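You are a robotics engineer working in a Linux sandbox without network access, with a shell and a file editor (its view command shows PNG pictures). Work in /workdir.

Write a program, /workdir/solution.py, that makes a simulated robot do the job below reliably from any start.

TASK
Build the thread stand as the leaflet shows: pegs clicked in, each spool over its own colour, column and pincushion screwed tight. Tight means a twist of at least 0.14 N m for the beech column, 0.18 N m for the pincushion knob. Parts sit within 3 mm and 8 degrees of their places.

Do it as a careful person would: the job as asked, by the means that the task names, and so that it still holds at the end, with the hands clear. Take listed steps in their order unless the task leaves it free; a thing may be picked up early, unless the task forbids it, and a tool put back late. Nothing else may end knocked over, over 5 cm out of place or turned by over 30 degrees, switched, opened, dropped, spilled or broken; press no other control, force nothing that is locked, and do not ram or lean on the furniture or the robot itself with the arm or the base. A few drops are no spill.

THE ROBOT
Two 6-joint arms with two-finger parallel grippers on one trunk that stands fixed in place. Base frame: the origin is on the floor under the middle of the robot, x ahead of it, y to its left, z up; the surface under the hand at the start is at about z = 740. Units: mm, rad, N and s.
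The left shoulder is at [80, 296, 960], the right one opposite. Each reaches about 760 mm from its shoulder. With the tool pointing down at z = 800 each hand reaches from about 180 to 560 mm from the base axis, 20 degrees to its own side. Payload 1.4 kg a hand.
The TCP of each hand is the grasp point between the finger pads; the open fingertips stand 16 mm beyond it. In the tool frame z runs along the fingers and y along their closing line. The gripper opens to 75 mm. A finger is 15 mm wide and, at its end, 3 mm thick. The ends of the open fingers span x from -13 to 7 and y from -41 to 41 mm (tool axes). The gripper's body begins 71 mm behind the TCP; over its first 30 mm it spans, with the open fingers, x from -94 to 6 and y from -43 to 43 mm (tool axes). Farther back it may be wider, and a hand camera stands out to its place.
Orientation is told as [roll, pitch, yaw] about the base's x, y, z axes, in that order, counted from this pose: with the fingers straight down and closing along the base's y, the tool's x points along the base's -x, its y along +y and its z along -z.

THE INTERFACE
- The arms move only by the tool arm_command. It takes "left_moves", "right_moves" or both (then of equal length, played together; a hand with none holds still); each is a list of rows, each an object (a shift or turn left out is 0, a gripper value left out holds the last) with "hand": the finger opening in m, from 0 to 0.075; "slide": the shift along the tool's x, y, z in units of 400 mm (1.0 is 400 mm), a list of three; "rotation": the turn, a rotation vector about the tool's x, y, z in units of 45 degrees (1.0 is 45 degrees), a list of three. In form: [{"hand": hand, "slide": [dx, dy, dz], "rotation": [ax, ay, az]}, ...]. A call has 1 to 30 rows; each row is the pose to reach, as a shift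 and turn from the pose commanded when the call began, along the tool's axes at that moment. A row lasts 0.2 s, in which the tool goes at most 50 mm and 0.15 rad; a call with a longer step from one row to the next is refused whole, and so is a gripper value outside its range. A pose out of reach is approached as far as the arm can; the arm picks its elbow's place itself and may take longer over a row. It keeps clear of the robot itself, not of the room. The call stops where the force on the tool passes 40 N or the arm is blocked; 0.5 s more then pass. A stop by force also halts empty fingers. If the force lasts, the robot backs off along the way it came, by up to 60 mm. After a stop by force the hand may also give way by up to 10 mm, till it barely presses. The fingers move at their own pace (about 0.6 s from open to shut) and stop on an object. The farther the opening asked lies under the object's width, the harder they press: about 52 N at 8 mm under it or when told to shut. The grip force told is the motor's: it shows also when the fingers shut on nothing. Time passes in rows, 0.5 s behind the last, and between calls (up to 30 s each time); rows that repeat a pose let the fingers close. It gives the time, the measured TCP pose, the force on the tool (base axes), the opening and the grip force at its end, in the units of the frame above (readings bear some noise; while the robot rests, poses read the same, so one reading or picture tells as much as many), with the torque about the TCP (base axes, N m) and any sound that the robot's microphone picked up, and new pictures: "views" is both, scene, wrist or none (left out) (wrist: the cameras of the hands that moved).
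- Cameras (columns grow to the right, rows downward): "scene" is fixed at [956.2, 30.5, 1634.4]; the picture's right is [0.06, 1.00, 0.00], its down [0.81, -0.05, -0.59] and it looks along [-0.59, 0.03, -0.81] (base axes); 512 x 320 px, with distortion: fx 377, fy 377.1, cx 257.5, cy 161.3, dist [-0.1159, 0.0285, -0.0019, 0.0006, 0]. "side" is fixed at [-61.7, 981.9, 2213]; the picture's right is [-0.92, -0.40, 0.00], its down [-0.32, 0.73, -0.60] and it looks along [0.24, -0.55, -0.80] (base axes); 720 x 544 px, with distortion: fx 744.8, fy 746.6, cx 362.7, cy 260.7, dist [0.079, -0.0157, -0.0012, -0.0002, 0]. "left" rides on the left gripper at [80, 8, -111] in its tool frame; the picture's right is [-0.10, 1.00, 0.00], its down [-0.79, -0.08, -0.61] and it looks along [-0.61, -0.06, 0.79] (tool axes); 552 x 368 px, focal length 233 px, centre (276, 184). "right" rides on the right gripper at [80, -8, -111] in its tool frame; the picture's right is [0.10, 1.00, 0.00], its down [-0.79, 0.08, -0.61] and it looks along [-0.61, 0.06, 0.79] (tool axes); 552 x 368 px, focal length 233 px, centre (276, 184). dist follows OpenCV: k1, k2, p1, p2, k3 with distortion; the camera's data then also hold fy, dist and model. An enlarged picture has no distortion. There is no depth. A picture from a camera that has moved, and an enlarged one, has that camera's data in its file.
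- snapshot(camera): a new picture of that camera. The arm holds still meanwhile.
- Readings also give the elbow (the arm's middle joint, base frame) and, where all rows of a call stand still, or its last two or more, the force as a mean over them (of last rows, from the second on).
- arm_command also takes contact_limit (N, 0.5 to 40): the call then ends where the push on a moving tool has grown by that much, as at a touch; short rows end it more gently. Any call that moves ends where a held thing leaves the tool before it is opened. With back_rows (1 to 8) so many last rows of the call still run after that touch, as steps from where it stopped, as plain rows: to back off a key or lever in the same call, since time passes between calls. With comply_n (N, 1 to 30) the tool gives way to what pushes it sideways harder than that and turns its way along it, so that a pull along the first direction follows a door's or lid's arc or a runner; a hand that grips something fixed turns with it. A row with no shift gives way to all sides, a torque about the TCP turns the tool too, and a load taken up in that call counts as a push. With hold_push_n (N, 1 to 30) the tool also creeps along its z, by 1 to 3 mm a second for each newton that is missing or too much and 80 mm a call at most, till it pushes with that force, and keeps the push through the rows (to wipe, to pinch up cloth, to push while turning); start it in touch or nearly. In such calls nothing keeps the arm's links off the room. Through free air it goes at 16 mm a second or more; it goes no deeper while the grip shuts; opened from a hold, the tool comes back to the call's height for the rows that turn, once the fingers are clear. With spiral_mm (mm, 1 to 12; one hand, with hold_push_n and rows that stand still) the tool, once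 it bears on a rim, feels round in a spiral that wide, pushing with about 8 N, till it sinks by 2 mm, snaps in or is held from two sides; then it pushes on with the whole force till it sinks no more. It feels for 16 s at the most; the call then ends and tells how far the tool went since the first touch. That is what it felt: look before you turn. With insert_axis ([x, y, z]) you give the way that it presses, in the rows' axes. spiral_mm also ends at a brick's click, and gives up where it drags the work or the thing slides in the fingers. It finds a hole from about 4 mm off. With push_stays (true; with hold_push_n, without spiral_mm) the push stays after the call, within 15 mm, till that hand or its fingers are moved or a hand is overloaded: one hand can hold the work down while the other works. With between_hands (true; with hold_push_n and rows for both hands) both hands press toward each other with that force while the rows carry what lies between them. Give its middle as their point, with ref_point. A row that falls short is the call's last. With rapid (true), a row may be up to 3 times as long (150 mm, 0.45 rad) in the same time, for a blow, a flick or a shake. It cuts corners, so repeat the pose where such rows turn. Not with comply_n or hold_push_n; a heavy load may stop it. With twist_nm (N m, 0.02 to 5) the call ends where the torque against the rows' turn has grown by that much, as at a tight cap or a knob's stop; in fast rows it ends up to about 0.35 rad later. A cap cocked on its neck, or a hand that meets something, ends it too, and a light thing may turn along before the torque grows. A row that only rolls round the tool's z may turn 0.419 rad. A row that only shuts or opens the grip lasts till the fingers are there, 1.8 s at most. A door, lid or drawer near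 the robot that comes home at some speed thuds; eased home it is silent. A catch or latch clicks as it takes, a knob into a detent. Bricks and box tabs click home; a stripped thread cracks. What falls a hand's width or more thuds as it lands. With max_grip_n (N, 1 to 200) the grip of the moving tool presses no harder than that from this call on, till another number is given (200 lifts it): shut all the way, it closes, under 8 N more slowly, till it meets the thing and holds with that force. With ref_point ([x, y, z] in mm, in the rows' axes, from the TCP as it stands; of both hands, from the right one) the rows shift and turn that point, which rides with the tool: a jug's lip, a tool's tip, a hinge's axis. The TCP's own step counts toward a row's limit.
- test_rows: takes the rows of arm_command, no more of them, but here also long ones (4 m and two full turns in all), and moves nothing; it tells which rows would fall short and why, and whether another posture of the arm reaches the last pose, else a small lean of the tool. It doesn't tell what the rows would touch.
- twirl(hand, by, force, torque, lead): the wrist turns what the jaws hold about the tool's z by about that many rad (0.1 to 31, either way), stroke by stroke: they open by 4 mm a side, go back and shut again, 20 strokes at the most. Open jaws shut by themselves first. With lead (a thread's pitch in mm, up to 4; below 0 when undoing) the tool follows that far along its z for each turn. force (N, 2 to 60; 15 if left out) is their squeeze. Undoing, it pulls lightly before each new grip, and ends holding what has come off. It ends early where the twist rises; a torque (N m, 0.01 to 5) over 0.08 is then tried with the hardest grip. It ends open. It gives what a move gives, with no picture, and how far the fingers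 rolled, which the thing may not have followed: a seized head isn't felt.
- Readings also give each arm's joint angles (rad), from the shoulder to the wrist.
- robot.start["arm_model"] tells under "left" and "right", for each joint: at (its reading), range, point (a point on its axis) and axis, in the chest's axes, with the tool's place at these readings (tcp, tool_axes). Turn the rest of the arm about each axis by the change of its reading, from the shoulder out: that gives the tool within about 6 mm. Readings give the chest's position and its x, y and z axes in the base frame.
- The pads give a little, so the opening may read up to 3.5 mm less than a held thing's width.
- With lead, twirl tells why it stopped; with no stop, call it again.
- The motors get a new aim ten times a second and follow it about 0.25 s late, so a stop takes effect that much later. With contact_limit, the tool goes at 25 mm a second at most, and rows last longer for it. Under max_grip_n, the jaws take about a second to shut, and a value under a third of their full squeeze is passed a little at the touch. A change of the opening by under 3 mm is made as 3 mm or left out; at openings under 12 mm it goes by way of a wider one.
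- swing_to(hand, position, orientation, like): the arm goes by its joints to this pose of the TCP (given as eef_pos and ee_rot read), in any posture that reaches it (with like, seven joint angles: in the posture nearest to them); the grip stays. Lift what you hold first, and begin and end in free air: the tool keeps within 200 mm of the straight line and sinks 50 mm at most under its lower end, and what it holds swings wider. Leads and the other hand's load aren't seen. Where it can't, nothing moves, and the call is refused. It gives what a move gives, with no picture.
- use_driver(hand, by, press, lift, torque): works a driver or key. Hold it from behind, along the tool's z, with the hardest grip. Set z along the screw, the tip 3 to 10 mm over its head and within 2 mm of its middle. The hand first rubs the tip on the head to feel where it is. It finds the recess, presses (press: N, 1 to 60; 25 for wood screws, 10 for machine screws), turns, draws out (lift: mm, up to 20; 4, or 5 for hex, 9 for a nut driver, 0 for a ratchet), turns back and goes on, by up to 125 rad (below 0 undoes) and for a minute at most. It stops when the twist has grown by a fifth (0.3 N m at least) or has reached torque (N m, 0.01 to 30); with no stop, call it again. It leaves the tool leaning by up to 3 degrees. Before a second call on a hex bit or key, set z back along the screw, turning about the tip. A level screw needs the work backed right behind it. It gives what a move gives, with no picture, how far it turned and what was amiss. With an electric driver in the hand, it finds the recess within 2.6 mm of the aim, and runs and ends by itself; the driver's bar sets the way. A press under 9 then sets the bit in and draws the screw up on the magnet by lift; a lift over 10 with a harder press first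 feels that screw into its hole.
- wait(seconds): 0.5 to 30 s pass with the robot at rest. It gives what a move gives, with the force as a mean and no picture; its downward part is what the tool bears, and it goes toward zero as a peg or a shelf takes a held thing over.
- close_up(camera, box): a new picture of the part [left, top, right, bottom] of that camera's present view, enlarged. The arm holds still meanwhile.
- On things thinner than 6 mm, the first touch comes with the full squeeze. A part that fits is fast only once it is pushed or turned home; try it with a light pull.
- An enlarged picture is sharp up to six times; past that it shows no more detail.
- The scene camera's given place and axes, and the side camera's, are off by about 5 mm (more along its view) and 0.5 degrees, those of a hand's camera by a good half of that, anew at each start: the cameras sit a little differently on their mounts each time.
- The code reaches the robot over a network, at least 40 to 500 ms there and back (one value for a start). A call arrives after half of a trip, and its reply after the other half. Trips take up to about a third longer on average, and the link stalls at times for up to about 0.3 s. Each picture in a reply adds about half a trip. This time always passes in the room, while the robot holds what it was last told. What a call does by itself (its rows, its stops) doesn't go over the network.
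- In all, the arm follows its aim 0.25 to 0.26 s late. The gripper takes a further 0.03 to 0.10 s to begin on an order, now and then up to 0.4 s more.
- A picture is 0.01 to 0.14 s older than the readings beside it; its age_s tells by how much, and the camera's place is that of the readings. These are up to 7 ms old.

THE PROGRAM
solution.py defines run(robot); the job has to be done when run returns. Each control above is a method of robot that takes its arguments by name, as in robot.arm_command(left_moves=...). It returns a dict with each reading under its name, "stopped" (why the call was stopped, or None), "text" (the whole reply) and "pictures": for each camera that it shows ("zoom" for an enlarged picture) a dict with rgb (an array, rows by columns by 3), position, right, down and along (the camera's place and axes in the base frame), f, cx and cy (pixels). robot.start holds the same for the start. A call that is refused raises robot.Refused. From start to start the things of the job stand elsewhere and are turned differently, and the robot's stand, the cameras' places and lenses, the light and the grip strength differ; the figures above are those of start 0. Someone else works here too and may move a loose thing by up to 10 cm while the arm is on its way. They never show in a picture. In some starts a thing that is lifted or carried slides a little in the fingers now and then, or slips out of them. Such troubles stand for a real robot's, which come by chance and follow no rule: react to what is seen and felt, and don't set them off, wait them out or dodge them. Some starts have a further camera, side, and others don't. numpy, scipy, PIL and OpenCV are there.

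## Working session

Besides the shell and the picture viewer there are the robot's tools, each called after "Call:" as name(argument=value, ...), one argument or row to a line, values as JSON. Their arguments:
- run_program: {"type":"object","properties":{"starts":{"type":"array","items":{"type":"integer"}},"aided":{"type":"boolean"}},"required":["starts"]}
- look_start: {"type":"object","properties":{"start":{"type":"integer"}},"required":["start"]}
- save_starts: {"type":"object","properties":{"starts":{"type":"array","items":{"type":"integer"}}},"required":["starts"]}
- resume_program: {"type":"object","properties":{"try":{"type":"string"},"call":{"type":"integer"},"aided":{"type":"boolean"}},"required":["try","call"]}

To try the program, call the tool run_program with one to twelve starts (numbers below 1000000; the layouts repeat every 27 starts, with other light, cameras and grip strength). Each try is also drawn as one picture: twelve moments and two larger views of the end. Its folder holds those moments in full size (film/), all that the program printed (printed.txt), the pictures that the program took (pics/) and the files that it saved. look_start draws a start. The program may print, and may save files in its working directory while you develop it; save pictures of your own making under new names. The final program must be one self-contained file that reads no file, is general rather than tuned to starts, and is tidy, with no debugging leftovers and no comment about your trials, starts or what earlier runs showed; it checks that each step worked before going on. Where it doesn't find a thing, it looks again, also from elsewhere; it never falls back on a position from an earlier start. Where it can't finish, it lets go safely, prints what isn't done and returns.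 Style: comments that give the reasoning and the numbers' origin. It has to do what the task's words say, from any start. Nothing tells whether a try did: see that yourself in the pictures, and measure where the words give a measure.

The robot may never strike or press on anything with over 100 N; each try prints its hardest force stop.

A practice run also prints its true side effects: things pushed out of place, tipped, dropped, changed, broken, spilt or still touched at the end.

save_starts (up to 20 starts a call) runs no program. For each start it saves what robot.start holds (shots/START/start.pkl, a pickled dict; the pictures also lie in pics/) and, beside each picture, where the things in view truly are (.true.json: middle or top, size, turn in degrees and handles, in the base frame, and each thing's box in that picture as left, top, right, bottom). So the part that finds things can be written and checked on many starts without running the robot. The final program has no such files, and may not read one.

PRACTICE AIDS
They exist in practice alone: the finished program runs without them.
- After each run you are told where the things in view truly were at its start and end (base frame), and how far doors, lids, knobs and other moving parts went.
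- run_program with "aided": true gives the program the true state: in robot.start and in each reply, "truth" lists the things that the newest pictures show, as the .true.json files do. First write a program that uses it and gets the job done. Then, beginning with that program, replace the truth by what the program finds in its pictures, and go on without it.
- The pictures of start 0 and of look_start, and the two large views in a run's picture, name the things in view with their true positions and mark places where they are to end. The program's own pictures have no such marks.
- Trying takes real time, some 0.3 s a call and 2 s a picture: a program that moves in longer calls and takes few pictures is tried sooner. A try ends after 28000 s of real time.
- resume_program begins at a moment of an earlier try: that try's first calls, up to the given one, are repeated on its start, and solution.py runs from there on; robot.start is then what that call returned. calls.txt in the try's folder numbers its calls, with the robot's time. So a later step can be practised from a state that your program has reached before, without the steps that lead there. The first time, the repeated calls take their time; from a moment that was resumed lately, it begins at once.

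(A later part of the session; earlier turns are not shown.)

```bash
cd /workdir && cat src/p3*.py src/p4*.py
```

```text
# ---------------------------------------------------------------------------------------- the parts

class Shape:
    """A thing as upright cylinders: rows of x, y, radius, bottom, top, each with its marks.

    The marks say which edges show in a picture: t the top rim, b the bottom rim, s the two sides,
    d the outline of a dome. A cylinder without height is a hole's mouth or a painted disc.
    """

    def __init__(self, *layers):
        self.solids = np.array([(0, 0, *layer[:3]) for layer in layers], float).reshape(-1, 5)
        self.marks = [layer[3] for layer in layers]

    def plus(self, other, *places):
        """This shape together with a copy of another at each place."""
        whole = Shape()
        whole.solids = np.vstack([self.solids] + [other.solids + (x, y, 0, z, z) for x, y, z in places])
        whole.marks = self.marks + other.marks * len(places)
        return whole

    @classmethod
    def of(cls, things, frame):
        """The shape of several upright things together, in the axes of a frame."""
        whole = cls()
        whole.solids = np.vstack([Thing(thing.kind, inv(frame) @ thing.pose).solids() for thing in things])
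        whole.marks = [marks for thing in things for marks in thing.kind.shape.marks]
        return whole

    @property
    def radius(self):
        return (norm(self.solids[:, :2], axis=1) + self.solids[:, 2]).max()

    @property
    def top(self):
        return self.solids[:, 4].max()

    def rims(self):
        """Points round the top and the bottom of each cylinder."""
        return np.vstack([np.c_[(x, y) + circle(radius, int(radius) + 4), np.full(int(radius) + 4, z)]
                          for x, y, radius, bottom, top in self.solids for z in (bottom, top)])

    def edges(self, eye, step):
        """Points, step apart, on the edges as seen from eye, and the edges' directions there."""
        found = []
        for (x, y, radius, bottom, top), marks in zip(self.solids, self.marks):
            count = max(10, int(2 * np.pi * radius / step))
            ring = np.c_[circle(1.0, count), np.zeros(count)]
            for mark, z in (("b", bottom), ("t", top)):
                if mark in marks:
                    found.append(((x, y, z) + radius * ring, np.cross(Z, ring)))
            towards = eye - (x, y, bottom)
            if "s" in marks and norm(towards[:2]) > 1.2 * radius:
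                count = max(2, int(0.7 * (top - bottom) / step))
                rise = np.outer((np.arange(count) + 0.5) / count * (top - bottom), Z)
                for side in (1, -1):
                    angle = np.arctan2(towards[1], towards[0]) + side * np.arccos(radius / norm(towards[:2]))
                    foot = np.array([x + radius * np.cos(angle), y + radius * np.sin(angle), bottom])
                    found.append((foot + rise, np.tile(side * Z, (count, 1))))
            if "d" in marks:
                # Scaled to a unit ball, the outline is the circle where the sight lines touch.
                scale = np.array([radius, radius, top - bottom])
                far = norm(towards / scale)
                axes = np.linalg.svd((towards / scale)[None])[2]
                points = towards / scale / far ** 2 + np.sqrt(1 - 1 / far ** 2) * ring[:, :2] @ axes[1:]
                upper = points[:, 2] > 0
                found.append(((x, y, bottom) + points[upper] * scale, np.cross(towards / scale, points[upper]) * scale))
        directions = np.vstack([directions for _, directions in found])
        return np.vstack([points for points, _ in found]), directions / norm(directions, axis=1)[:, None]


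def blocked(points, eye, solids):
    """Which sight lines from the points to eye pass through one of the upright cylinders."""
    solids = solids[solids[:, 4] > solids[:, 3]] + (0, 0, -0.15, 0.15, -0.15)   # no face hides its own rim
    sight = eye - points
    offset = points[:, None, :2] - solids[:, :2]
    flat = (sight[:, :2] ** 2).sum(1)[:, None] + 1e-9
    middle = -(offset * sight[:, None, :2]).sum(2) / flat
    square = middle ** 2 - ((offset ** 2).sum(2) - solids[:, 2] ** 2) / flat
    half = np.sqrt(np.maximum(square, 0))
    low, high = ((solids[:, column] - points[:, 2:]) / (sight[:, 2:] + 1e-9) for column in (3, 4))
    enters = np.maximum(np.maximum(middle - half, np.minimum(low, high)), 0)
    leaves = np.minimum(np.minimum(middle + half, np.maximum(low, high)), 1)
    return (enters < leaves).any(1)


def gap(points, solids):
    """The least distance from a cloud of points (or from each of a stack of clouds) to the cylinders."""
    least = np.full(points.shape[:-2], 1000.0)
    for x, y, radius, bottom, top in solids:
        beside = np.hypot(points[..., 0] - x, points[..., 1] - y) - radius
        beyond = np.maximum(points[..., 2] - top, bottom - points[..., 2])
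        distance = np.hypot(np.maximum(beside, 0), np.maximum(beyond, 0)) + np.minimum(np.maximum(beside, beyond), 0)
        least = np.minimum(least, distance.min(-1))
    return least


class Kind:
    """What is the same for all things of one sort."""

    def __init__(self, name, shape, count, width=0.0, hold=0.0, lead=0.0, drop=0.0, twist=0.0,
                 foot=743.0, sides=0, band=None, reversible=False):
        self.name, self.shape, self.count = name, shape, count
        self.width, self.hold = width, hold      # across where it is gripped; how high the pads take it
        self.lead, self.drop = lead, drop        # how high over its seat it meets its pin, and is let go
        self.twist = twist                       # what counts as tight, if it is screwed on
        self.foot = foot                         # the height in the room at which it stands
        self.sides = sides                       # in how many positions it looks alike; 0 for round things
        self.band = band                         # radius, bottom and top of its coloured part
        self.reversible = reversible             # either end may be up

    def attitudes(self, tilts):
        """Its poses on the ground at the origin, tilted by these angles towards all sides."""
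        spins = about(Z, np.arange(0, 2 * np.pi / self.sides, 0.5) if self.sides else np.zeros(1))
        poses = []
        for tilt in tilts:
            ways = np.arange(0, 2 * np.pi if tilt else 0.1, np.pi / (6 if self.shape.top < 30 else 12))
            if self.reversible and tilt == np.pi / 2:
                ways = ways[ways < np.pi - 0.01]
            if self is PEG and tilt == np.pi / 2:
                tilt += np.arctan((9 - 3.5) / 48)            # a peg lies on its collar and its tip
            pose = about(Y, tilt) @ shift(-self.shape.top / 2 * Z)
            pose[2, 3] -= carry(pose, self.shape.rims())[:, 2].min()
            poses.extend((about(Z, ways)[:, None] @ pose @ spins).reshape(-1, 4, 4))
        return np.array(poses)


class Thing:
    """A thing stands by itself or rides on a host: an arm, or the part that it is mounted on."""

    def __init__(self, kind, pose, colour=None):
        self.kind, self.colour = kind, colour
        self.host, self.own = None, pose          # own is the pose in the host's axes
        self.home = None                          # where it belongs in those axes, once it is mounted
        self.slots = None                         # its place among the calibration's unknowns
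        self.failed = []                          # the closing lines of the grips that didn't get it

    def __str__(self):
        return f"{self.colour} {self.kind.name}" if self.colour else self.kind.name

    @property
    def pose(self):
        return self.own if self.host is None else self.host.pose @ self.own

    @pose.setter
    def pose(self, pose):
        self.own = pose if self.host is None else inv(self.host.pose) @ pose

    def attach(self, host):
        pose, self.host, self.slots = self.pose, host, None
        self.pose = pose

    @property
    def mounted(self):
        return isinstance(self.host, Thing)

    @property
    def place(self):
        return self.pose[:3, 3]

    @property
    def middle(self):
        return carry(self.pose, self.kind.shape.top / 2 * Z[None])[0]

    @property
    def upright(self):
        return tilt_of(self.pose) < 0.1

    def solids(self):
        """Its cylinders in the room; a thing that lies is covered by a row of upright ones."""
        solids, pose, bulge = self.kind.shape.solids, self.pose, 0
        if not self.upright:
            solids = np.array([(x, y, radius, z, z) for x, y, radius, bottom, top in solids
                               for z in np.linspace(bottom, top, int((top - bottom) / max(radius, 4)) + 2)])
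            bulge = solids[:, 2] * np.sin(tilt_of(pose))
        low, high = (carry(pose, solids[:, [0, 1, column]]) for column in (3, 4))
        return np.c_[low[:, :2], solids[:, 2], low[:, 2] - bulge, high[:, 2] + bulge]


# The sizes were measured in close pictures from several sides. A part's origin is the middle of its
# foot; the base's is the middle of its top face.
TABLE, TRAY = 740.0, 744.0
HOME = 3.0                                 # a part that stands less than this above its seat is home
WORK_AREA = ((160, 760), (-660, 660))      # in x and y: as far as the arms reach on the table
# The discs' and threads' colours in the hand cameras, as logarithms of red and of blue over green.
HUES = {"red": (0.97, -0.27), "yellow": (0.22, -1.05), "green": (-0.3, -0.41), "blue": (-0.36, 0.3), "white": (0.02, -0.03)}
SOCKETS = np.c_[circle(62.0, 5), np.zeros(5)]
SHELF_PINS = np.c_[circle(35.0, 3), np.zeros(3)]

BASE = Kind("base", Shape((89.8, -22.4, -4.2, "b"), (86, -4.2, -0.4, "t"),
                          (15.8, -0.4, 3.1, "bt"), (3, 3.1, 17.7, "s"))
            .plus(Shape((21.5, 0, 0, "t"), (8.8, 0, 12.3, "bts"), (4.05, 12.1, 12.1, "t")), *SOCKETS),
            1, foot=762.4, sides=5)
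COLUMN = Kind("column", Shape((13.3, 0, 7.4, "bs"), (13.3, 7.4, 62.4, "bs"), (13.3, 62.4, 70, "bts"),
                              (2.75, 70, 102, "bs"), (1.8, 102, 104, "t")),
              1, width=26.6, hold=42.0, lead=14.6, drop=4.5, twist=0.14)
PEG = Kind("peg", Shape((3.5, 0, 9.65, ""), (9, 9.65, 17.2, "bts"), (4.03, 17.2, 63, "s"),
                        (2.6, 63, 67, "t")),
           5, width=8.0, hold=26.0, lead=9.7, foot=746.8)
SPOOL = Kind("spool", Shape((14.95, 0, 3, "bt"), (14.45, 5.6, 37, "bs"), (14.95, 37, 39, "b"),
                            (14.95, 40, 40, "t"), (5.52, 40, 40, "t"), (4.57, 39.05, 39.05, "t")),
             5, width=29.0, hold=25.0, lead=49.8, drop=4.0, band=(14.5, 9, 33), reversible=True)
SHELF = Kind("shelf", Shape((47, 0, 6.9, "bt"), (11, 6.9, 22, "bts"), (3.8, 22, 22, "t"))
             .plus(Shape((2.57, 6.9, 23, "s"), (1.67, 23, 25.7, "t")), *SHELF_PINS),
             1, width=22.0, hold=17.0, lead=34.0, drop=2.0, sides=3)
BOBBIN = Kind("bobbin", Shape((10.47, 0, 1.05, "bt"), (9.85, 1.05, 11.05, "s"), (10.47, 11.05, 11.45, "b"),
                              (10.47, 12, 12, "t"), (3.9, 12, 12, "t"), (3.25, 11.35, 11.35, "t")),
              3, width=21.0, hold=8.0, lead=18.8, drop=4.0, band=(9.9, 2.5, 8), reversible=True)
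CUSHION = Kind("pincushion", Shape((20, 0, 14.1, "bts"), (19, 14.1, 21, "b"), (19.4, 18, 35, "d")),
               1, width=40.0, hold=10.0, lead=12.0, drop=4.0, twist=0.18, band=(19.4, 17, 24))
PARTS = (COLUMN, PEG, SPOOL, SHELF, BOBBIN, CUSHION)


# ---------------------------------------------------------------------------------------- the hand's bulk
# In the tool's axes, from the robot's description and from pictures of one hand taken by the other.

FINGER_Z = (15.5, 0, -10, -20, -26, -44, -56)
FINGER_FRONT = (-6, -19, -28, -38, -45, -68, -90)
FINGER_BACK = 6.0                                      # this edge is straight
FINGER_THICK = (3, 6, 7.5, 12, 15, 27, 27)
BOXES = (((-94, 10), (-45, 45), (-150, -60)),          # the gripper's body
         ((10, 70), (-10, 10), (-135, -118)),          # the camera's bracket
         ((62, 108), (-30, 30), (-143, -98)))          # the camera


class Fingertips(Shape):
    """The outline of both fingertips as their own camera sees them."""

    CORNERS = np.array([(4.85, 7.15, -10.3), (5, 2.57, 14.85), (4.25, 0.05, 15.05), (-6.2, 0, 14.85), (-20.65, 0, -1.45)])
    radius, top = 20.0, 15.0

    def __init__(self, opening):
        super().__init__()
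        corners = self.CORNERS + opening / 2 * Y
        self.lines = [line for side in (corners, corners * (1, -1, 1)) for line in zip(side, side[1:])]

    def edges(self, eye, step):
        counts = [max(3, int(norm(end - start) / step)) for start, end in self.lines]
        return (np.vstack([np.linspace(*line, 2 * count + 1)[1::2] for line, count in zip(self.lines, counts)]),
                np.repeat([(end - start) / norm(end - start) for start, end in self.lines], counts, axis=0))


def finger_points(opening, step=6.0):
    points = []
    for z in np.linspace(FINGER_Z[0], FINGER_Z[-1], int(72 / step) + 1):
        front, thick = (np.interp(-z, np.negative(FINGER_Z), values) for values in (FINGER_FRONT, FINGER_THICK))
        across = np.linspace(0, thick, int(thick / step / 1.5) + 2) + opening / 2
        layer = grid(np.linspace(FINGER_BACK, front, int((FINGER_BACK - front) / step) + 2), across, [z])
        rim = np.isin(layer[:, 0], (FINGER_BACK, front)) | np.isin(layer[:, 1], across[[0, -1]])
        points.append(layer[rim])
    return np.vstack(points)


def box_points(limits, step=11.0):
    points = grid(*(np.linspace(low, high, int((high - low) / step) + 2) for low, high in limits))
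    return points[(points[:, 2] == limits[2][1]) | np.isin(points[:, 0], limits[0])]


@lru_cache(maxsize=32)
def hand_points(opening):
    finger = finger_points(opening)
    return np.vstack([finger, finger * (1, -1, 1), *map(box_points, BOXES)])


def hand_faces(opening):
    """The faces of the convex pieces that can stand in the hand camera's sight."""
    finger = finger_points(opening, 12.0)
    pieces = [piece * (1, side, 1) for side in (1, -1) for piece in (finger[finger[:, 2] > -21], finger[finger[:, 2] < -19])]
    pieces.append(grid((-94, 12), (-62, 62), (-150, -68)))
    return [np.unique(ConvexHull(piece).equations.round(6), axis=0) for piece in pieces]


def behind_hand(points, eye, faces):
    """Which sight lines, in the tool's axes, pass through the hand."""
    hidden = np.zeros(len(points), bool)
    for planes in faces:
        start, end = points @ planes[:, :3].T + planes[:, 3] - 0.3, eye @ planes[:, :3].T + planes[:, 3] - 0.3
        crossing = start / (start - end + 1e-12)
        enters = np.where(start > 0, np.where(end > 0, np.inf, crossing), 0).max(1)
        leaves = np.where((end > 0) & (start <= 0), crossing, 1).min(1)
        hidden |= enters < leaves
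    return hidden


# ---------------------------------------------------------------------------------------- seeing

class Sighting:
    """A fitted pose with its covariance, and the share of the model's edges that the picture bears out."""

    def __init__(self, pose, covariance, support, coverage):
        self.pose, self.covariance, self.support, self.coverage = pose, covariance, support, coverage
        self.quality = support * min(1.0, coverage / 0.85)


class View:
    """A picture of a hand camera, with the arm's state when it was taken."""

    def __init__(self, arm, rgb, focal, centre):
        self.arm, self.rgb, self.focal, self.centre = arm, rgb, focal, centre
        self.q, self.faces = arm.q, hand_faces(arm.opening)
        self.size = np.array(rgb.shape[1::-1])
        # Edges are weighed against the brightness round them; the 25 keeps the grain in the darks down.
        self.image = cv2.GaussianBlur(rgb.astype(np.float32) + 25, (0, 0), 0.8)
        self.grain = None
        self.refresh()

    @classmethod
    def take(cls, arm, points):
        """An enlarged picture that just holds these points of the room."""
        local = carry(inv(arm.tool() @ arm.true_lens(arm.errors)), points)
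        pixels = np.clip(local[:, :2] / np.maximum(local[:, 2:], 1) * arm.focal + arm.centre, 0, arm.size)
        half = arm.size / 2 * np.clip((np.ptp(pixels, axis=0) / arm.size).max(), 1 / 6, 1)   # sharp up to six times
        middle = np.clip((pixels.min(0) + pixels.max(0)) / 2, half, arm.size - half)
        box = np.round(np.r_[middle - half, middle + half]).astype(int).tolist()
        picture = arm.robot.close_up(camera=arm.side, box=box)["pictures"]["zoom"]
        return cls(arm, np.asarray(picture["rgb"]), picture["f"], np.array([picture["cx"], picture["cy"]]))

    def refresh(self):
        """Places the camera by the calibration as it now stands."""
        self.tool = self.arm.tool(self.q)
        self.camera = self.tool @ self.arm.true_lens(self.arm.errors)
        self.eye = self.camera[:3, 3]

    def reduced(self, point, pixels_per_mm):
        """The same view, no finer than so many pixels to a millimetre at a point."""
        scale = pixels_per_mm * norm(point - self.eye) / self.focal
        if scale > 0.9:
            return self
        view = View.__new__(View)
        view.__dict__.update(self.__dict__, focal=self.focal * scale, centre=self.centre * scale, grain=None)
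        view.image = cv2.GaussianBlur(cv2.resize(self.image, None, fx=scale, fy=scale, interpolation=cv2.INTER_AREA), (0, 0), 0.7)
        view.size = np.array(view.image.shape[1::-1])
        return view

    def project(self, points):
        local = (points - self.eye) @ self.camera[:3, :3]
        return local[..., :2] / np.maximum(local[..., 2:], 1) * self.focal + self.centre - 0.5

    def sample(self, image, pixels, border=cv2.BORDER_REPLICATE):
        flat = pixels.astype(np.float32).reshape(len(pixels), -1, 2)
        return cv2.remap(image, flat, None, cv2.INTER_LINEAR, borderMode=border).reshape(*pixels.shape[:-1], -1)

    def shows(self, points, solids=None):
        """Which points lie in the picture, and neither behind the hand nor behind the cylinders."""
        pixels = self.project(points)
        seen = (pixels > 3).all(1) & (pixels < self.size - 4).all(1)
        to_tool = inv(self.tool)
        seen &= ~behind_hand(carry(to_tool, points), carry(to_tool, self.eye[None])[0], self.faces)
        return seen if solids is None else seen & ~blocked(points, self.eye, solids)

    def hue(self, points, solids):
        """The colour at those of the points that show, as logarithms of red and blue over green; or None."""
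        points = points[self.shows(points, solids)]
        if len(points) < 3:
            return None
        red, green, blue = np.log(self.sample(self.image, self.project(points))).T
        return np.median([red - green, blue - green], axis=1) - self.arm.cast

    def band_hue(self, kind, pose, solids):
        """The colour of a part's thread or velvet."""
        radius, bottom, top = kind.band
        eye = carry(inv(pose), self.eye[None])[0]
        angles, heights = grid(np.arctan2(eye[1], eye[0]) + span(0.75, 0.25), np.linspace(bottom, top, 5)).T
        points = np.c_[radius * np.cos(angles), radius * np.sin(angles), heights]
        return self.hue(carry(pose, points[~blocked(points, eye, kind.shape.solids)]), solids)

    def outline(self, shape, pose, spacing):
        """The edge points of a shape that it doesn't hide itself, in its axes, with their normals in the picture."""
        eye = carry(inv(pose), self.eye[None])[0]
        points, directions = shape.edges(eye, spacing * norm(eye) / self.focal)
        keep = ~blocked(points, eye, shape.solids[["d" not in marks for marks in shape.marks]])
        points, directions = points[keep], directions[keep]
        along = self.project(carry(pose, points + 0.05 * directions)) - self.project(carry(pose, points))
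        return points, along[:, ::-1] * (1, -1) / (norm(along, axis=1)[:, None] + 1e-12)

    def edges_across(self, pixels, normals, reach):
        """The edges that cross each normal within reach pixels: how far out, and how clear (0 to 1)."""
        steps = np.arange(-reach - 2, reach + 3.0)
        lines = pixels[:, None] + steps[:, None] * normals[:, None]
        sideways = (normals[:, ::-1] * (1, -1))[:, None]
        profile = sum(self.sample(self.image, lines + offset * sideways) for offset in (-2, 0, 2)) / 3
        slope = (profile[:, 2:] - profile[:, :-2]) / 2 / profile.mean(1, keepdims=True)
        grey = slope.mean(2)
        # Changes of hue count double: shadows change the brightness alone.
        strength = np.sqrt(grey ** 2 + 4 * ((slope - grey[..., None]) ** 2).mean(2))
        before, peak, after = strength[:, :-2], strength[:, 1:-1], strength[:, 2:]
        offsets = steps[2:-2] + np.clip(0.5 * (before - after) / np.minimum(before - 2 * peak + after, -1e-9), -0.5, 0.5)
        return offsets, ((peak > before) & (peak >= after)) * peak ** 2 / (peak ** 2 + 0.03 ** 2)

    def fit(self, shape, pose, spreads, solids=None, reaches=(6, 3, 3), expected=None):
        """Moves a shape from a first pose onto the picture's edges.

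        spreads (a covariance of shift and turn) says how far it may stray from the expected pose.
        """
        expected = pose if expected is None else expected
        prior = inv(spreads)
        for reach in reaches:
            points, normals = self.outline(shape, pose, 5.0)
            seen = self.shows(carry(pose, points), solids)
            if seen.sum() < 12:
                return Sighting(pose, spreads, 0.0, 0.0)
            points, normals = points[seen], normals[seen]
            pixels = self.project(carry(pose, points))
            offsets, clarity = self.edges_across(pixels, normals, reach)
            rows = np.arange(len(points))
            # Each point follows the clearest edge near it, and "near" narrows from round to round.
            for near in np.geomspace(0.6 * reach, max(0.2 * reach, 0.6), 5):
                places = carry(pose, points)
                errors = offsets - ((self.project(places) - pixels) * normals).sum(1)[:, None]
                weights = clarity * np.exp(-0.5 * (errors / near) ** 2)
                best = weights.argmax(1)
                weights, errors = weights[rows, best], errors[rows, best]
                local = (places - self.eye) @ self.camera[:3, :3]
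                pull = np.c_[normals, -(normals * local[:, :2]).sum(1) / local[:, 2]] * self.focal / local[:, 2:]
                pull = pull @ self.camera[:3, :3].T
                slope = np.c_[pull, np.cross(places - pose[:3, 3], pull)]
                weighted = slope.T * weights / 4                     # neighbouring points err alike
                covariance = inv(weighted @ slope + prior)
                pose = displaced(pose, covariance @ (weighted @ errors - prior @ difference(pose, expected)))
        return Sighting(pose, covariance, weights.mean(), seen.mean())

    def scan(self, shape, pose, offsets, solids=None):
        """How well the picture's edges run along a shape's outline (up to 0.5), for each shift of its pose."""
        if self.grain is None:
            smooth = cv2.GaussianBlur(np.log(self.image), (0, 0), 1.0)
            across, down = (cv2.Sobel(smooth, -1, *order) / 8 for order in ((1, 0), (0, 1)))
            across, down = (2 * slope - slope.mean(2, keepdims=True) for slope in (across, down))
            xx, xy, yy = (across * across).mean(2), (across * down).mean(2), (down * down).mean(2)
            self.grain = cv2.GaussianBlur(np.dstack([xx - yy, 2 * xy]) / (xx + yy + 0.015 ** 2)[..., None], (0, 0), 1.2)
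        points, normals = self.outline(shape, pose, 5.0)
        points = carry(pose, points)
        seen = self.shows(points, solids)
        if seen.sum() <= 0.3 * len(seen):
            return np.zeros(len(offsets))
        pick = np.flatnonzero(seen)[::seen.sum() // 150 + 1]
        doubled = np.c_[normals[pick, 0] ** 2 - normals[pick, 1] ** 2, 2 * normals[pick, 0] * normals[pick, 1]]
        grain = self.sample(self.grain, self.project(points[pick] + offsets[:, None]), cv2.BORDER_CONSTANT)
        return np.einsum("ijk,jk->i", grain, doubled) / len(pick) / 2


def spread(shift_mm, turn_rad):
    """A covariance of shift and turn from spreads, given for all three axes alike or for each."""
    return np.diag(np.r_[np.broadcast_to(shift_mm, 3), np.broadcast_to(turn_rad, 3)] ** 2.0)


def peaks(scores, places, apart, count):
    """The indices of the best scores whose places lie apart."""
    scores, best = scores.copy(), []
    while len(best) < count and scores.max() > 0:
        best.append(scores.argmax())
        scores[norm(places - places[best[-1]], axis=1) < apart] = 0
    return best


def search(view, shape, starts, offsets, spreads, solids, expected=None, tries=3):
    """The best fit of a shape among the start poses shifted by the offsets.

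    The spreads count from the expected pose or, if there is none, from each pose that is tried.
    """
    # Finer than 4.5 pixels to a millimetre, a picture only adds the facets and the grain of things.
    coarse, middling, fine = (view.reduced(starts[0][:3, 3], pixels)
                              for pixels in (sharpness(shape), 1.6 * sharpness(shape), 4.5))
    scores = np.concatenate([coarse.scan(shape, start, offsets, solids) for start in starts])
    poses = (shift(offsets) @ np.array(starts)[:, None]).reshape(-1, 4, 4)
    landmarks = carry(poses, np.array([[0, 0, 0], [0, 0, shape.top]])).reshape(-1, 6)
    anchors = poses if expected is None else [expected] * len(poses)
    best, expected = Sighting(starts[0], spreads, 0.0, 0.0), anchors[0]
    for index in peaks(scores, landmarks, 5 / sharpness(shape), tries):
        rough = coarse.fit(shape, poses[index], spreads, solids, (6, 4), anchors[index])
        sighting = middling.fit(shape, rough.pose, spreads, solids, (4, 3), anchors[index])
        if sighting.support > best.support:
            best, expected = sighting, anchors[index]
    # A flange has two edges a millimetre apart, and the fit may have settled on the wrong one.
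    starts = shift(np.outer((0, -0.8, 0.8), view.camera[:3, 1])) @ best.pose
    return max((fine.fit(shape, start, spreads, solids, (5, 3, 3), expected) for start in starts),
               key=lambda sighting: sighting.support)


def sharpness(shape):
    """Pixels to a millimetre for a search: enough for the outline, too few for the thread's texture."""
    return float(np.clip(40 / shape.radius, 0.7, 2.0))


def sweep(view, kind, attitudes, solids, count):
    """The best sightings of a kind of thing, in any of these attitudes, anywhere on the table in a view."""
    shape, step = kind.shape, 2.5 / sharpness(kind.shape)
    # The outline is worked out once for each tile of 40 mm, and shifted about within it.
    cells = round(40 / step)
    offsets = grid(*[(np.arange(cells) - (cells - 1) / 2) * step] * 2, [0])
    tiles = grid(*(np.arange(low, high, cells * step) for low, high in WORK_AREA), [kind.foot if tilt_of(attitudes[0]) < 0.1 else TRAY - 1])
    pixels = view.project(tiles + shape.top / 2 * Z)
    tiles = tiles[(pixels > -20).all(1) & (pixels < view.size + 20).all(1) & (gap(tiles[:, None], solids) > -25)]
    if not len(tiles):
        return []
    coarse = view.reduced(tiles.mean(0), sharpness(shape))
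    starts = (shift(tiles)[:, None] @ attitudes).reshape(-1, 4, 4)
    scores = np.concatenate([coarse.scan(shape, start, offsets, solids) for start in starts])
    middles = (carry(starts, np.array([[0, 0, shape.top / 2]])) + offsets).reshape(-1, 3)
    scores[gap(middles[:, None] * (1, 1, 0) + (TRAY + 8) * Z, solids) < 0.7 * min(shape.radius, shape.top)] = 0
    sightings = []
    for index in peaks(scores, middles, 8, count):
        start = shift(offsets[index % len(offsets)]) @ starts[index // len(offsets)]
        spreads = spread((10, 10, 3), (0.03, 0.03, 0.3) if tilt_of(start) < 0.1 else 0.2)
        rough = coarse.fit(shape, start, spreads, solids, (5, 3))
        sightings.append(view.fit(shape, rough.pose, spreads, solids, (4, 3), start))
    return sightings
```

```bash
cd /workdir && cat src/p5*.py
```

```text
# ---------------------------------------------------------------------------------------- the work place

class Bench:
    """The two arms and what is known to stand before them."""

    CHEST = 130.0          # the robot's own front reaches this far ahead
    SIGHT = np.array([-np.sin(0.3), 0, np.cos(0.3)])   # the middle of the camera's sector that the fingers leave free
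    # The share of a model's edges that a picture has to bear out. Things that are there reach 0.45 to 0.8.
    CREDIBLE = 0.4

    def __init__(self, robot):
        self.Refused = robot.Refused
        self.surveyed = self.clear = False
        self.calibration = Calibration()
        self.arms = [Arm(robot, side, self.calibration) for side in ("left", "right")]
        self.base = Thing(BASE, shift([430, 0, BASE.foot]))      # until it is found: in the middle of the arms' reach
        self.things = [self.base]
        self.discs = None                                        # the colours under the sockets
        self.working = None                                      # the arm that has the space
        self.vacant = []                                         # flat places that parts have been taken from
        self.leaflet = np.inf                                    # how far ahead the leaflet may begin
        # The hands travel above this: at first above the tallest part, the column.
        self.floor = TRAY + COLUMN.shape.top

    def solids(self, *without):
        return np.vstack([np.zeros((0, 5))] + [thing.solids() for thing in self.things if thing not in without])

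    @property
    def top(self):
        """How high the stand reaches as it now is."""
        return max(thing.solids()[:, 4].max() for thing in self.things if thing.mounted or thing is self.base)

    # ---- moving about

    def clearance(self, tools, points, solids, floor=TRAY):
        """How near points that ride with the tool come to anything, for each of the tool's poses."""
        cloud = carry(tools, points)
        # The fingertips have to go down to the table; the rest stays above the trays' rims.
        floor = floor + np.interp(points[:, 2], (-10, 10), (8, -15))
        room = np.minimum((cloud[..., 2] - floor).min(-1), (cloud[..., 0] - self.CHEST).min(-1))
        low, high = cloud.reshape(-1, 3).min(0) - 30, cloud.reshape(-1, 3).max(0) + 30
        near = ((solids[:, :2] + solids[:, 2:3] > low[:2]) & (solids[:, :2] - solids[:, 2:3] < high[:2])).all(1)
        near &= (solids[:, 4] > low[2]) & (solids[:, 4] > solids[:, 3])
        return np.minimum(room, gap(cloud, solids[near]))

    def overhang(self, tools):
        """How far the hand reaches into the leaflet's space at each pose. The leaflet leans back by 30 degrees."""
        corners = carry(tools, np.vstack([grid(*limits) for limits in BOXES]))
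        return np.maximum(corners[..., 0] - 0.5 * (corners[..., 2] - TABLE) - self.leaflet, 0).max(-1)

    @staticmethod
    def bulk(arm, opening):
        """Points all over a hand and what it holds, in the tool's axes."""
        points = hand_points(opening)
        return np.vstack([points, carry(arm.held.own, arm.held.kind.shape.rims())]) if arm.held else points

    def park(self, arm):
        self.travel(arm, shift([270, 470 * arm.sign, 980]) @ hand_turn(0.7 * arm.sign, 0))

    def use(self, arm):
        """Gives the space to this arm: the other one goes out to its own side."""
        if self.working is not arm:
            self.park(self.arms[arm is self.arms[0]])
            self.working = arm

    def travel(self, arm, pose, opening=None):
        """Takes the tool up, across and down to a pose, high enough to pass everything by 25 mm."""
        points, solids = self.bulk(arm, max(arm.opening, opening or 0)), self.solids(arm.held)
        ends = unfold(np.array([arm.q, arm.joints(pose)]))
        heights = np.array([arm.tool()[2, 3], pose[2, 3]])
        ways = []
        for rise in (0, 15, 30, 50, 75, 100, 135, 170):
            tops = ends + np.outer(heights.max() + rise - heights, np.eye(6)[2])
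            way = np.vstack([np.linspace(ends[0], tops[0], 8), np.linspace(*tops, 24), np.linspace(tops[1], ends[1], 8)])
            way = np.clip(fold(way, least_bend=0.15), LOWEST + 0.05, HIGHEST - 0.05)
            ways.append((self.clearance(arm.tool(way[8:-8]), points, solids, self.floor).min(), way))
            if ways[-1][0] >= 25:
                break
        way = max(ways, key=lambda one: one[0])[1]
        steps = difference(chain(way[1:]), chain(way[:-1]))
        length = np.r_[0, np.cumsum(np.maximum(norm(steps[:, :3], axis=1), 320 * norm(steps[:, 3:], axis=1)) + 1e-6)]
        marks = length[-1] * ease(int(length[-1] / 26) + 4)
        arm.glide(np.array([np.interp(marks, length, angles) for angles in way.T]).T, opening)

    def viewpoint(self, arm, target, distance, yaw=0.0, lean=0.2):
        """The pose nearest to the wished one from which the hand camera has the target in free sight.

        yaw counts from the line between the arm's shoulder and the target.
        """
        options = grid(span(2.1, 0.15), np.arange(-0.5, 0.75, 0.1), distance * np.array([0.85, 1, 1.2, 1.45]))
        outward = target - arm.mount[:3, 3]
        turns = hand_turn(np.arctan2(outward[1], outward[0]) + options[:, 0], options[:, 1])
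        tools = shift(target) @ turns @ shift(-np.outer(options[:, 2], self.SIGHT) - arm.lens[:3, 3])
        cost = abs(options[:, 0] - yaw) + 2 * abs(options[:, 1] - lean) + 3 * abs(np.log(options[:, 2] / distance))
        cost[arm.margin(tools) < 0.05] = np.inf
        points, solids = self.bulk(arm, arm.WIDEST), self.solids(arm.held)
        for index in np.argsort(cost)[:np.isfinite(cost).sum()]:
            if self.clearance(tools[index], points, solids, self.floor) > 25:
                return tools[index]
        raise Setback(f"the {arm.side} hand can't get a view of {np.round(target)}")

    def face(self, arm, target, distance, yaw=0.0, lean=0.2):
        """Takes a hand's camera to where it sees a target."""
        self.use(arm)
        self.travel(arm, self.viewpoint(arm, target, distance, yaw, lean), None if arm.held else arm.WIDEST)

    def nearest_arm(self, place):
        return min(self.arms, key=lambda arm: norm(place - arm.mount[:3, 3]) - 60 * (arm is self.working))

    # ---- looking at a thing

    def look(self, arm, thing, around):
        """A picture that holds a thing and so many millimetres round it."""
        shape = thing.kind.shape
        ring = circle(shape.radius + around, 8)
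        ends = (shape.solids[:, 3].min() - (0 if thing.upright else around), shape.top + (0 if thing.upright else around))
        return View.take(arm, carry(thing.pose, np.vstack([np.c_[ring, np.full(8, z)] for z in ends])))

    def credible(self, view, kind, sighting):
        """Whether a sighting is good enough to act on. Bobbins and pincushion also have to be pink or red."""
        if sighting.support < self.CREDIBLE or sighting.coverage < (0.08 if kind is BASE else 0.25):
            return False
        return kind not in (BOBBIN, CUSHION) or reddish(view.band_hue(kind, sighting.pose, None))

    def sight_fingers(self, arm):
        """Ties the camera to the fingertips; as given, its place may be out by more than a bobbin is high."""
        view = View.take(arm, carry(arm.pose, grid([0], (-55, 55), (25, -15))))
        view.faces = []
        offsets = grid(span(7, 1.25), span(7, 1.25), span(12, 3)) @ view.camera[:3, :3].T
        sighting = search(view, Fingertips(arm.opening), [view.tool], offsets, spread(5, 0.005), None)
        shown = carry(inv(view.camera) @ sighting.pose, pad(0)[None])
        note("   fingers", arm.side, "%.2f" % sighting.support, carry(inv(view.tool) @ sighting.pose, pad(0)[None]) - pad(0))  #dev
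        return sighting.support > 0.6 and self.calibration.update(
            arm.slots, lambda errors: (carry(arm.true_lens(errors), shown) - pad(0))[:, 0], 0.25 ** 2 * np.eye(3))

    def sight_base(self, view, radius):
        """Looks for the base, with all that has been mounted on it, within a radius of where it was.

        A narrow search leaves it turned as it was: often little more than its round rim is in the picture.
        """
        stand = [thing for thing in self.things if thing.mounted or thing is self.base]
        shape, pose = Shape.of(stand, self.base.pose), self.base.pose
        step, tilt = 2.5 / sharpness(shape), min(radius / 1000, 0.06)
        return search(view, shape, pose @ about(Z, span(min(radius / 250, np.pi / 5), 0.16)),
                      grid(span(radius, step), span(radius, step), span(radius / 10, 4 * step)),
                      spread((radius / 2, radius / 2, radius / 4), (tilt, tilt, radius / 400)), self.solids(*stand), pose)

    def spot_base(self, arm, radius):
        """Measures the base from where the hand is. Returns False if it isn't where it was."""
        view = self.look(arm, self.base, radius)
        sighting = self.sight_base(view, radius)
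        seen(view, "base", self.base, sighting)  #dev
        return self.credible(view, BASE, sighting) and self.learn(view, self.base, sighting)

    def spot(self, arm, thing, radius):
        """Measures a loose part from where the hand is. Returns False if it isn't where it was."""
        view, shape = self.look(arm, thing, radius + 4), thing.kind.shape
        step = 2.5 / sharpness(shape)
        spreads = spread((20, 20, 5), (0.03, 0.03, 0.2) if thing.upright else 0.15)
        starts = thing.pose @ about(Z, span(0.3, 0.15) if thing.kind.sides else np.zeros(1))
        sighting = search(view, shape, starts, grid(span(radius, step), span(radius, step), [0]), spreads, self.solids(thing))
        seen(view, "spot", thing, sighting)  #dev
        return self.credible(view, thing.kind, sighting) and self.learn(view, thing, sighting)

    def inspect(self, arm, part, high=0.0):
        """Measures a mounted part. It has a millimetre of play on its pin, and may stand up to high mm too high.

        Returns how far it stands above its seat, or None if it doesn't show there.
        """
        view, kind = self.look(arm, part, 6 + high / 2), part.kind
        home = part.host.pose @ part.home @ about(Z, yaw_of(part.own))
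        play = np.array([1, 1, 0.7, 0.02, 0.02, 1]) * (0.3 if kind.twist else 1)
        starts = home @ about(Z, span(np.pi / kind.sides, 0.1) if kind.sides else np.zeros(1))
        sighting = search(view, kind.shape, starts, grid(span(3, 1), span(3, 1), np.arange(0, high + 1, 1.5)),
                          spread(play[:3] + high * Z, play[3:]), self.solids(part), home)
        seen(view, "inspect", part, sighting)  #dev
        if sighting.support < self.CREDIBLE - 0.07 or sighting.coverage < 0.15 or norm((sighting.pose - home)[:2, 3]) > 4:
            return None
        excess = (sighting.pose - home)[2, 3]
        if not kind.twist and excess < HOME:
            # What a picture leaves in doubt lies along the line of sight; there the seat's height settles it.
            ray = carry(sighting.pose, kind.shape.top / 2 * Z[None])[0] - view.eye
            part.pose = shift(-ray * excess / ray[2]) @ sighting.pose
        return excess

    def gauge(self, arm):
        """Measures how the part sits in the fingers.

        It can slide along its axis and swing about the closing line. A shift across the pads would look
        much like both together, so that is taken as it was when the part was picked. For the same reason
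        a new pose has to fit clearly better than the old one.
        """
        part, shape = arm.held, arm.held.kind.shape
        view = self.look(arm, part, 12)
        pose, pivot = part.pose, carry(view.tool, pad(0)[None])[0]
        along, closing = pose[:3, 2], view.tool[:3, 1]
        across, lever = np.cross(closing, along), pose[:3, 3] - pivot
        modes = np.array([np.r_[0.3 * across, 0, 0, 0], np.r_[closing, 0, 0, 0], np.r_[2 * along, 0, 0, 0], np.r_[0, 0, 0, 0.1 * along],
                          *(0.02 * np.r_[np.cross(axis, lever), axis] for axis in (closing, across))])
        old = best = view.reduced(pivot, 4.5).fit(shape, pose, spread(0.01, 0.0001), None, (3,))
        for slides, swings, gain in ((span(3, 1), span(0.05, 0.0125), 0.04), (span(18, 1.5), span(0.6, 0.05), 0.2)):
            if best.support + gain < 0.72:
                starts = shift(pivot) @ about(closing, swings)[:, None] @ shift(np.outer(slides, along) - pivot) @ pose
                sighting = search(view, shape, starts.reshape(-1, 4, 4), np.outer(span(2.5, 0.6), closing), modes.T @ modes, None)
                if sighting.support > best.support + gain and sighting.coverage > 0.7 * old.coverage:
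                    best = sighting
        seen(view, "held", part, best)  #dev
        if best.support < 0.25:
            raise Setback(f"the {part} doesn't show in the fingers")
        part.pose = best.pose

    def learn(self, view, thing, sighting):
        """Takes a thing's pose from a sighting; one that stands upright also corrects the calibration."""
        if tilt_of(sighting.pose) > 0.1 and thing is not self.base:
            thing.pose, thing.slots = sighting.pose if thing.kind.sides else unspun(sighting.pose), None
            return True
        arm, calibration = view.arm, self.calibration
        relative = inv(view.camera) @ sighting.pose
        # The distance comes from the size in the picture, and the models' radii are good to about 0.1 mm.
        ray = sighting.pose[:3, 3] - view.eye
        noise = 4 * sighting.covariance + spread(0.0, 0.3 / thing.kind.shape.radius)
        noise[:3, :3] += np.outer(ray, ray) * (0.12 / thing.kind.shape.radius + 0.001) ** 2

        def misfit(unknowns):
            errors, place = unknowns[:, :-4], unknowns[:, -4:]
            pose = arm.true_tool(errors, view.q) @ arm.true_lens(errors) @ relative
            return difference(pose, shift(place[:, :3]) @ about(Z, place[:, 3]))

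        def update():
            return calibration.update(np.r_[arm.slots, thing.slots], misfit, noise + calibration.UNEXPLAINED)

        if thing.slots is None or not update():
            note("      new slots", thing, thing.slots is None)  #dev
            # A new thing, or one that has been moved: only its height is known. Loose parts stand on
            # the table or a tray, 4 mm apart.
            thing.slots = calibration.enrol([*sighting.pose[:2, 3], thing.kind.foot, yaw_of(sighting.pose)],
                                            [100, 100, 0.3 if thing.kind in (BASE, PEG) else 4, 1])
            if not update():
                note("      REJECTED", thing)  #dev
                thing.slots = None
                if thing is self.base:
                    return False
        for other in self.things:
            if other.slots is not None:
                other.pose = shift(calibration.state[other.slots[:3]]) @ about(Z, calibration.state[other.slots[3]])
        # The next move starts from this very posture, so this sighting counts for more than the filter's
        # mean. The filter only lends it the height and the knowledge that the thing stands level.
        view.refresh()
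        pose = view.camera @ relative
        if thing.slots is not None:
            level = shift([*pose[:2, 3], thing.place[2]]) @ about(Z, yaw_of(pose))
            doubt = np.diag([1.0 + calibration.covariance[thing.slots[2], thing.slots[2]], 0.003 ** 2, 0.003 ** 2])
            pose = displaced(pose, noise[:, 2:5] @ np.linalg.solve(noise[2:5, 2:5] + doubt, difference(level, pose)[2:5]))
        thing.pose = shift(pose[:3, 3]) @ about(Z, yaw_of(pose))
        return True


def reddish(hue):
    """Wood, trays and steel lie below 0 in the sum of both hues, whatever the light; pink thread above 0.25."""
    return hue is None or hue.sum() > 0.13
```

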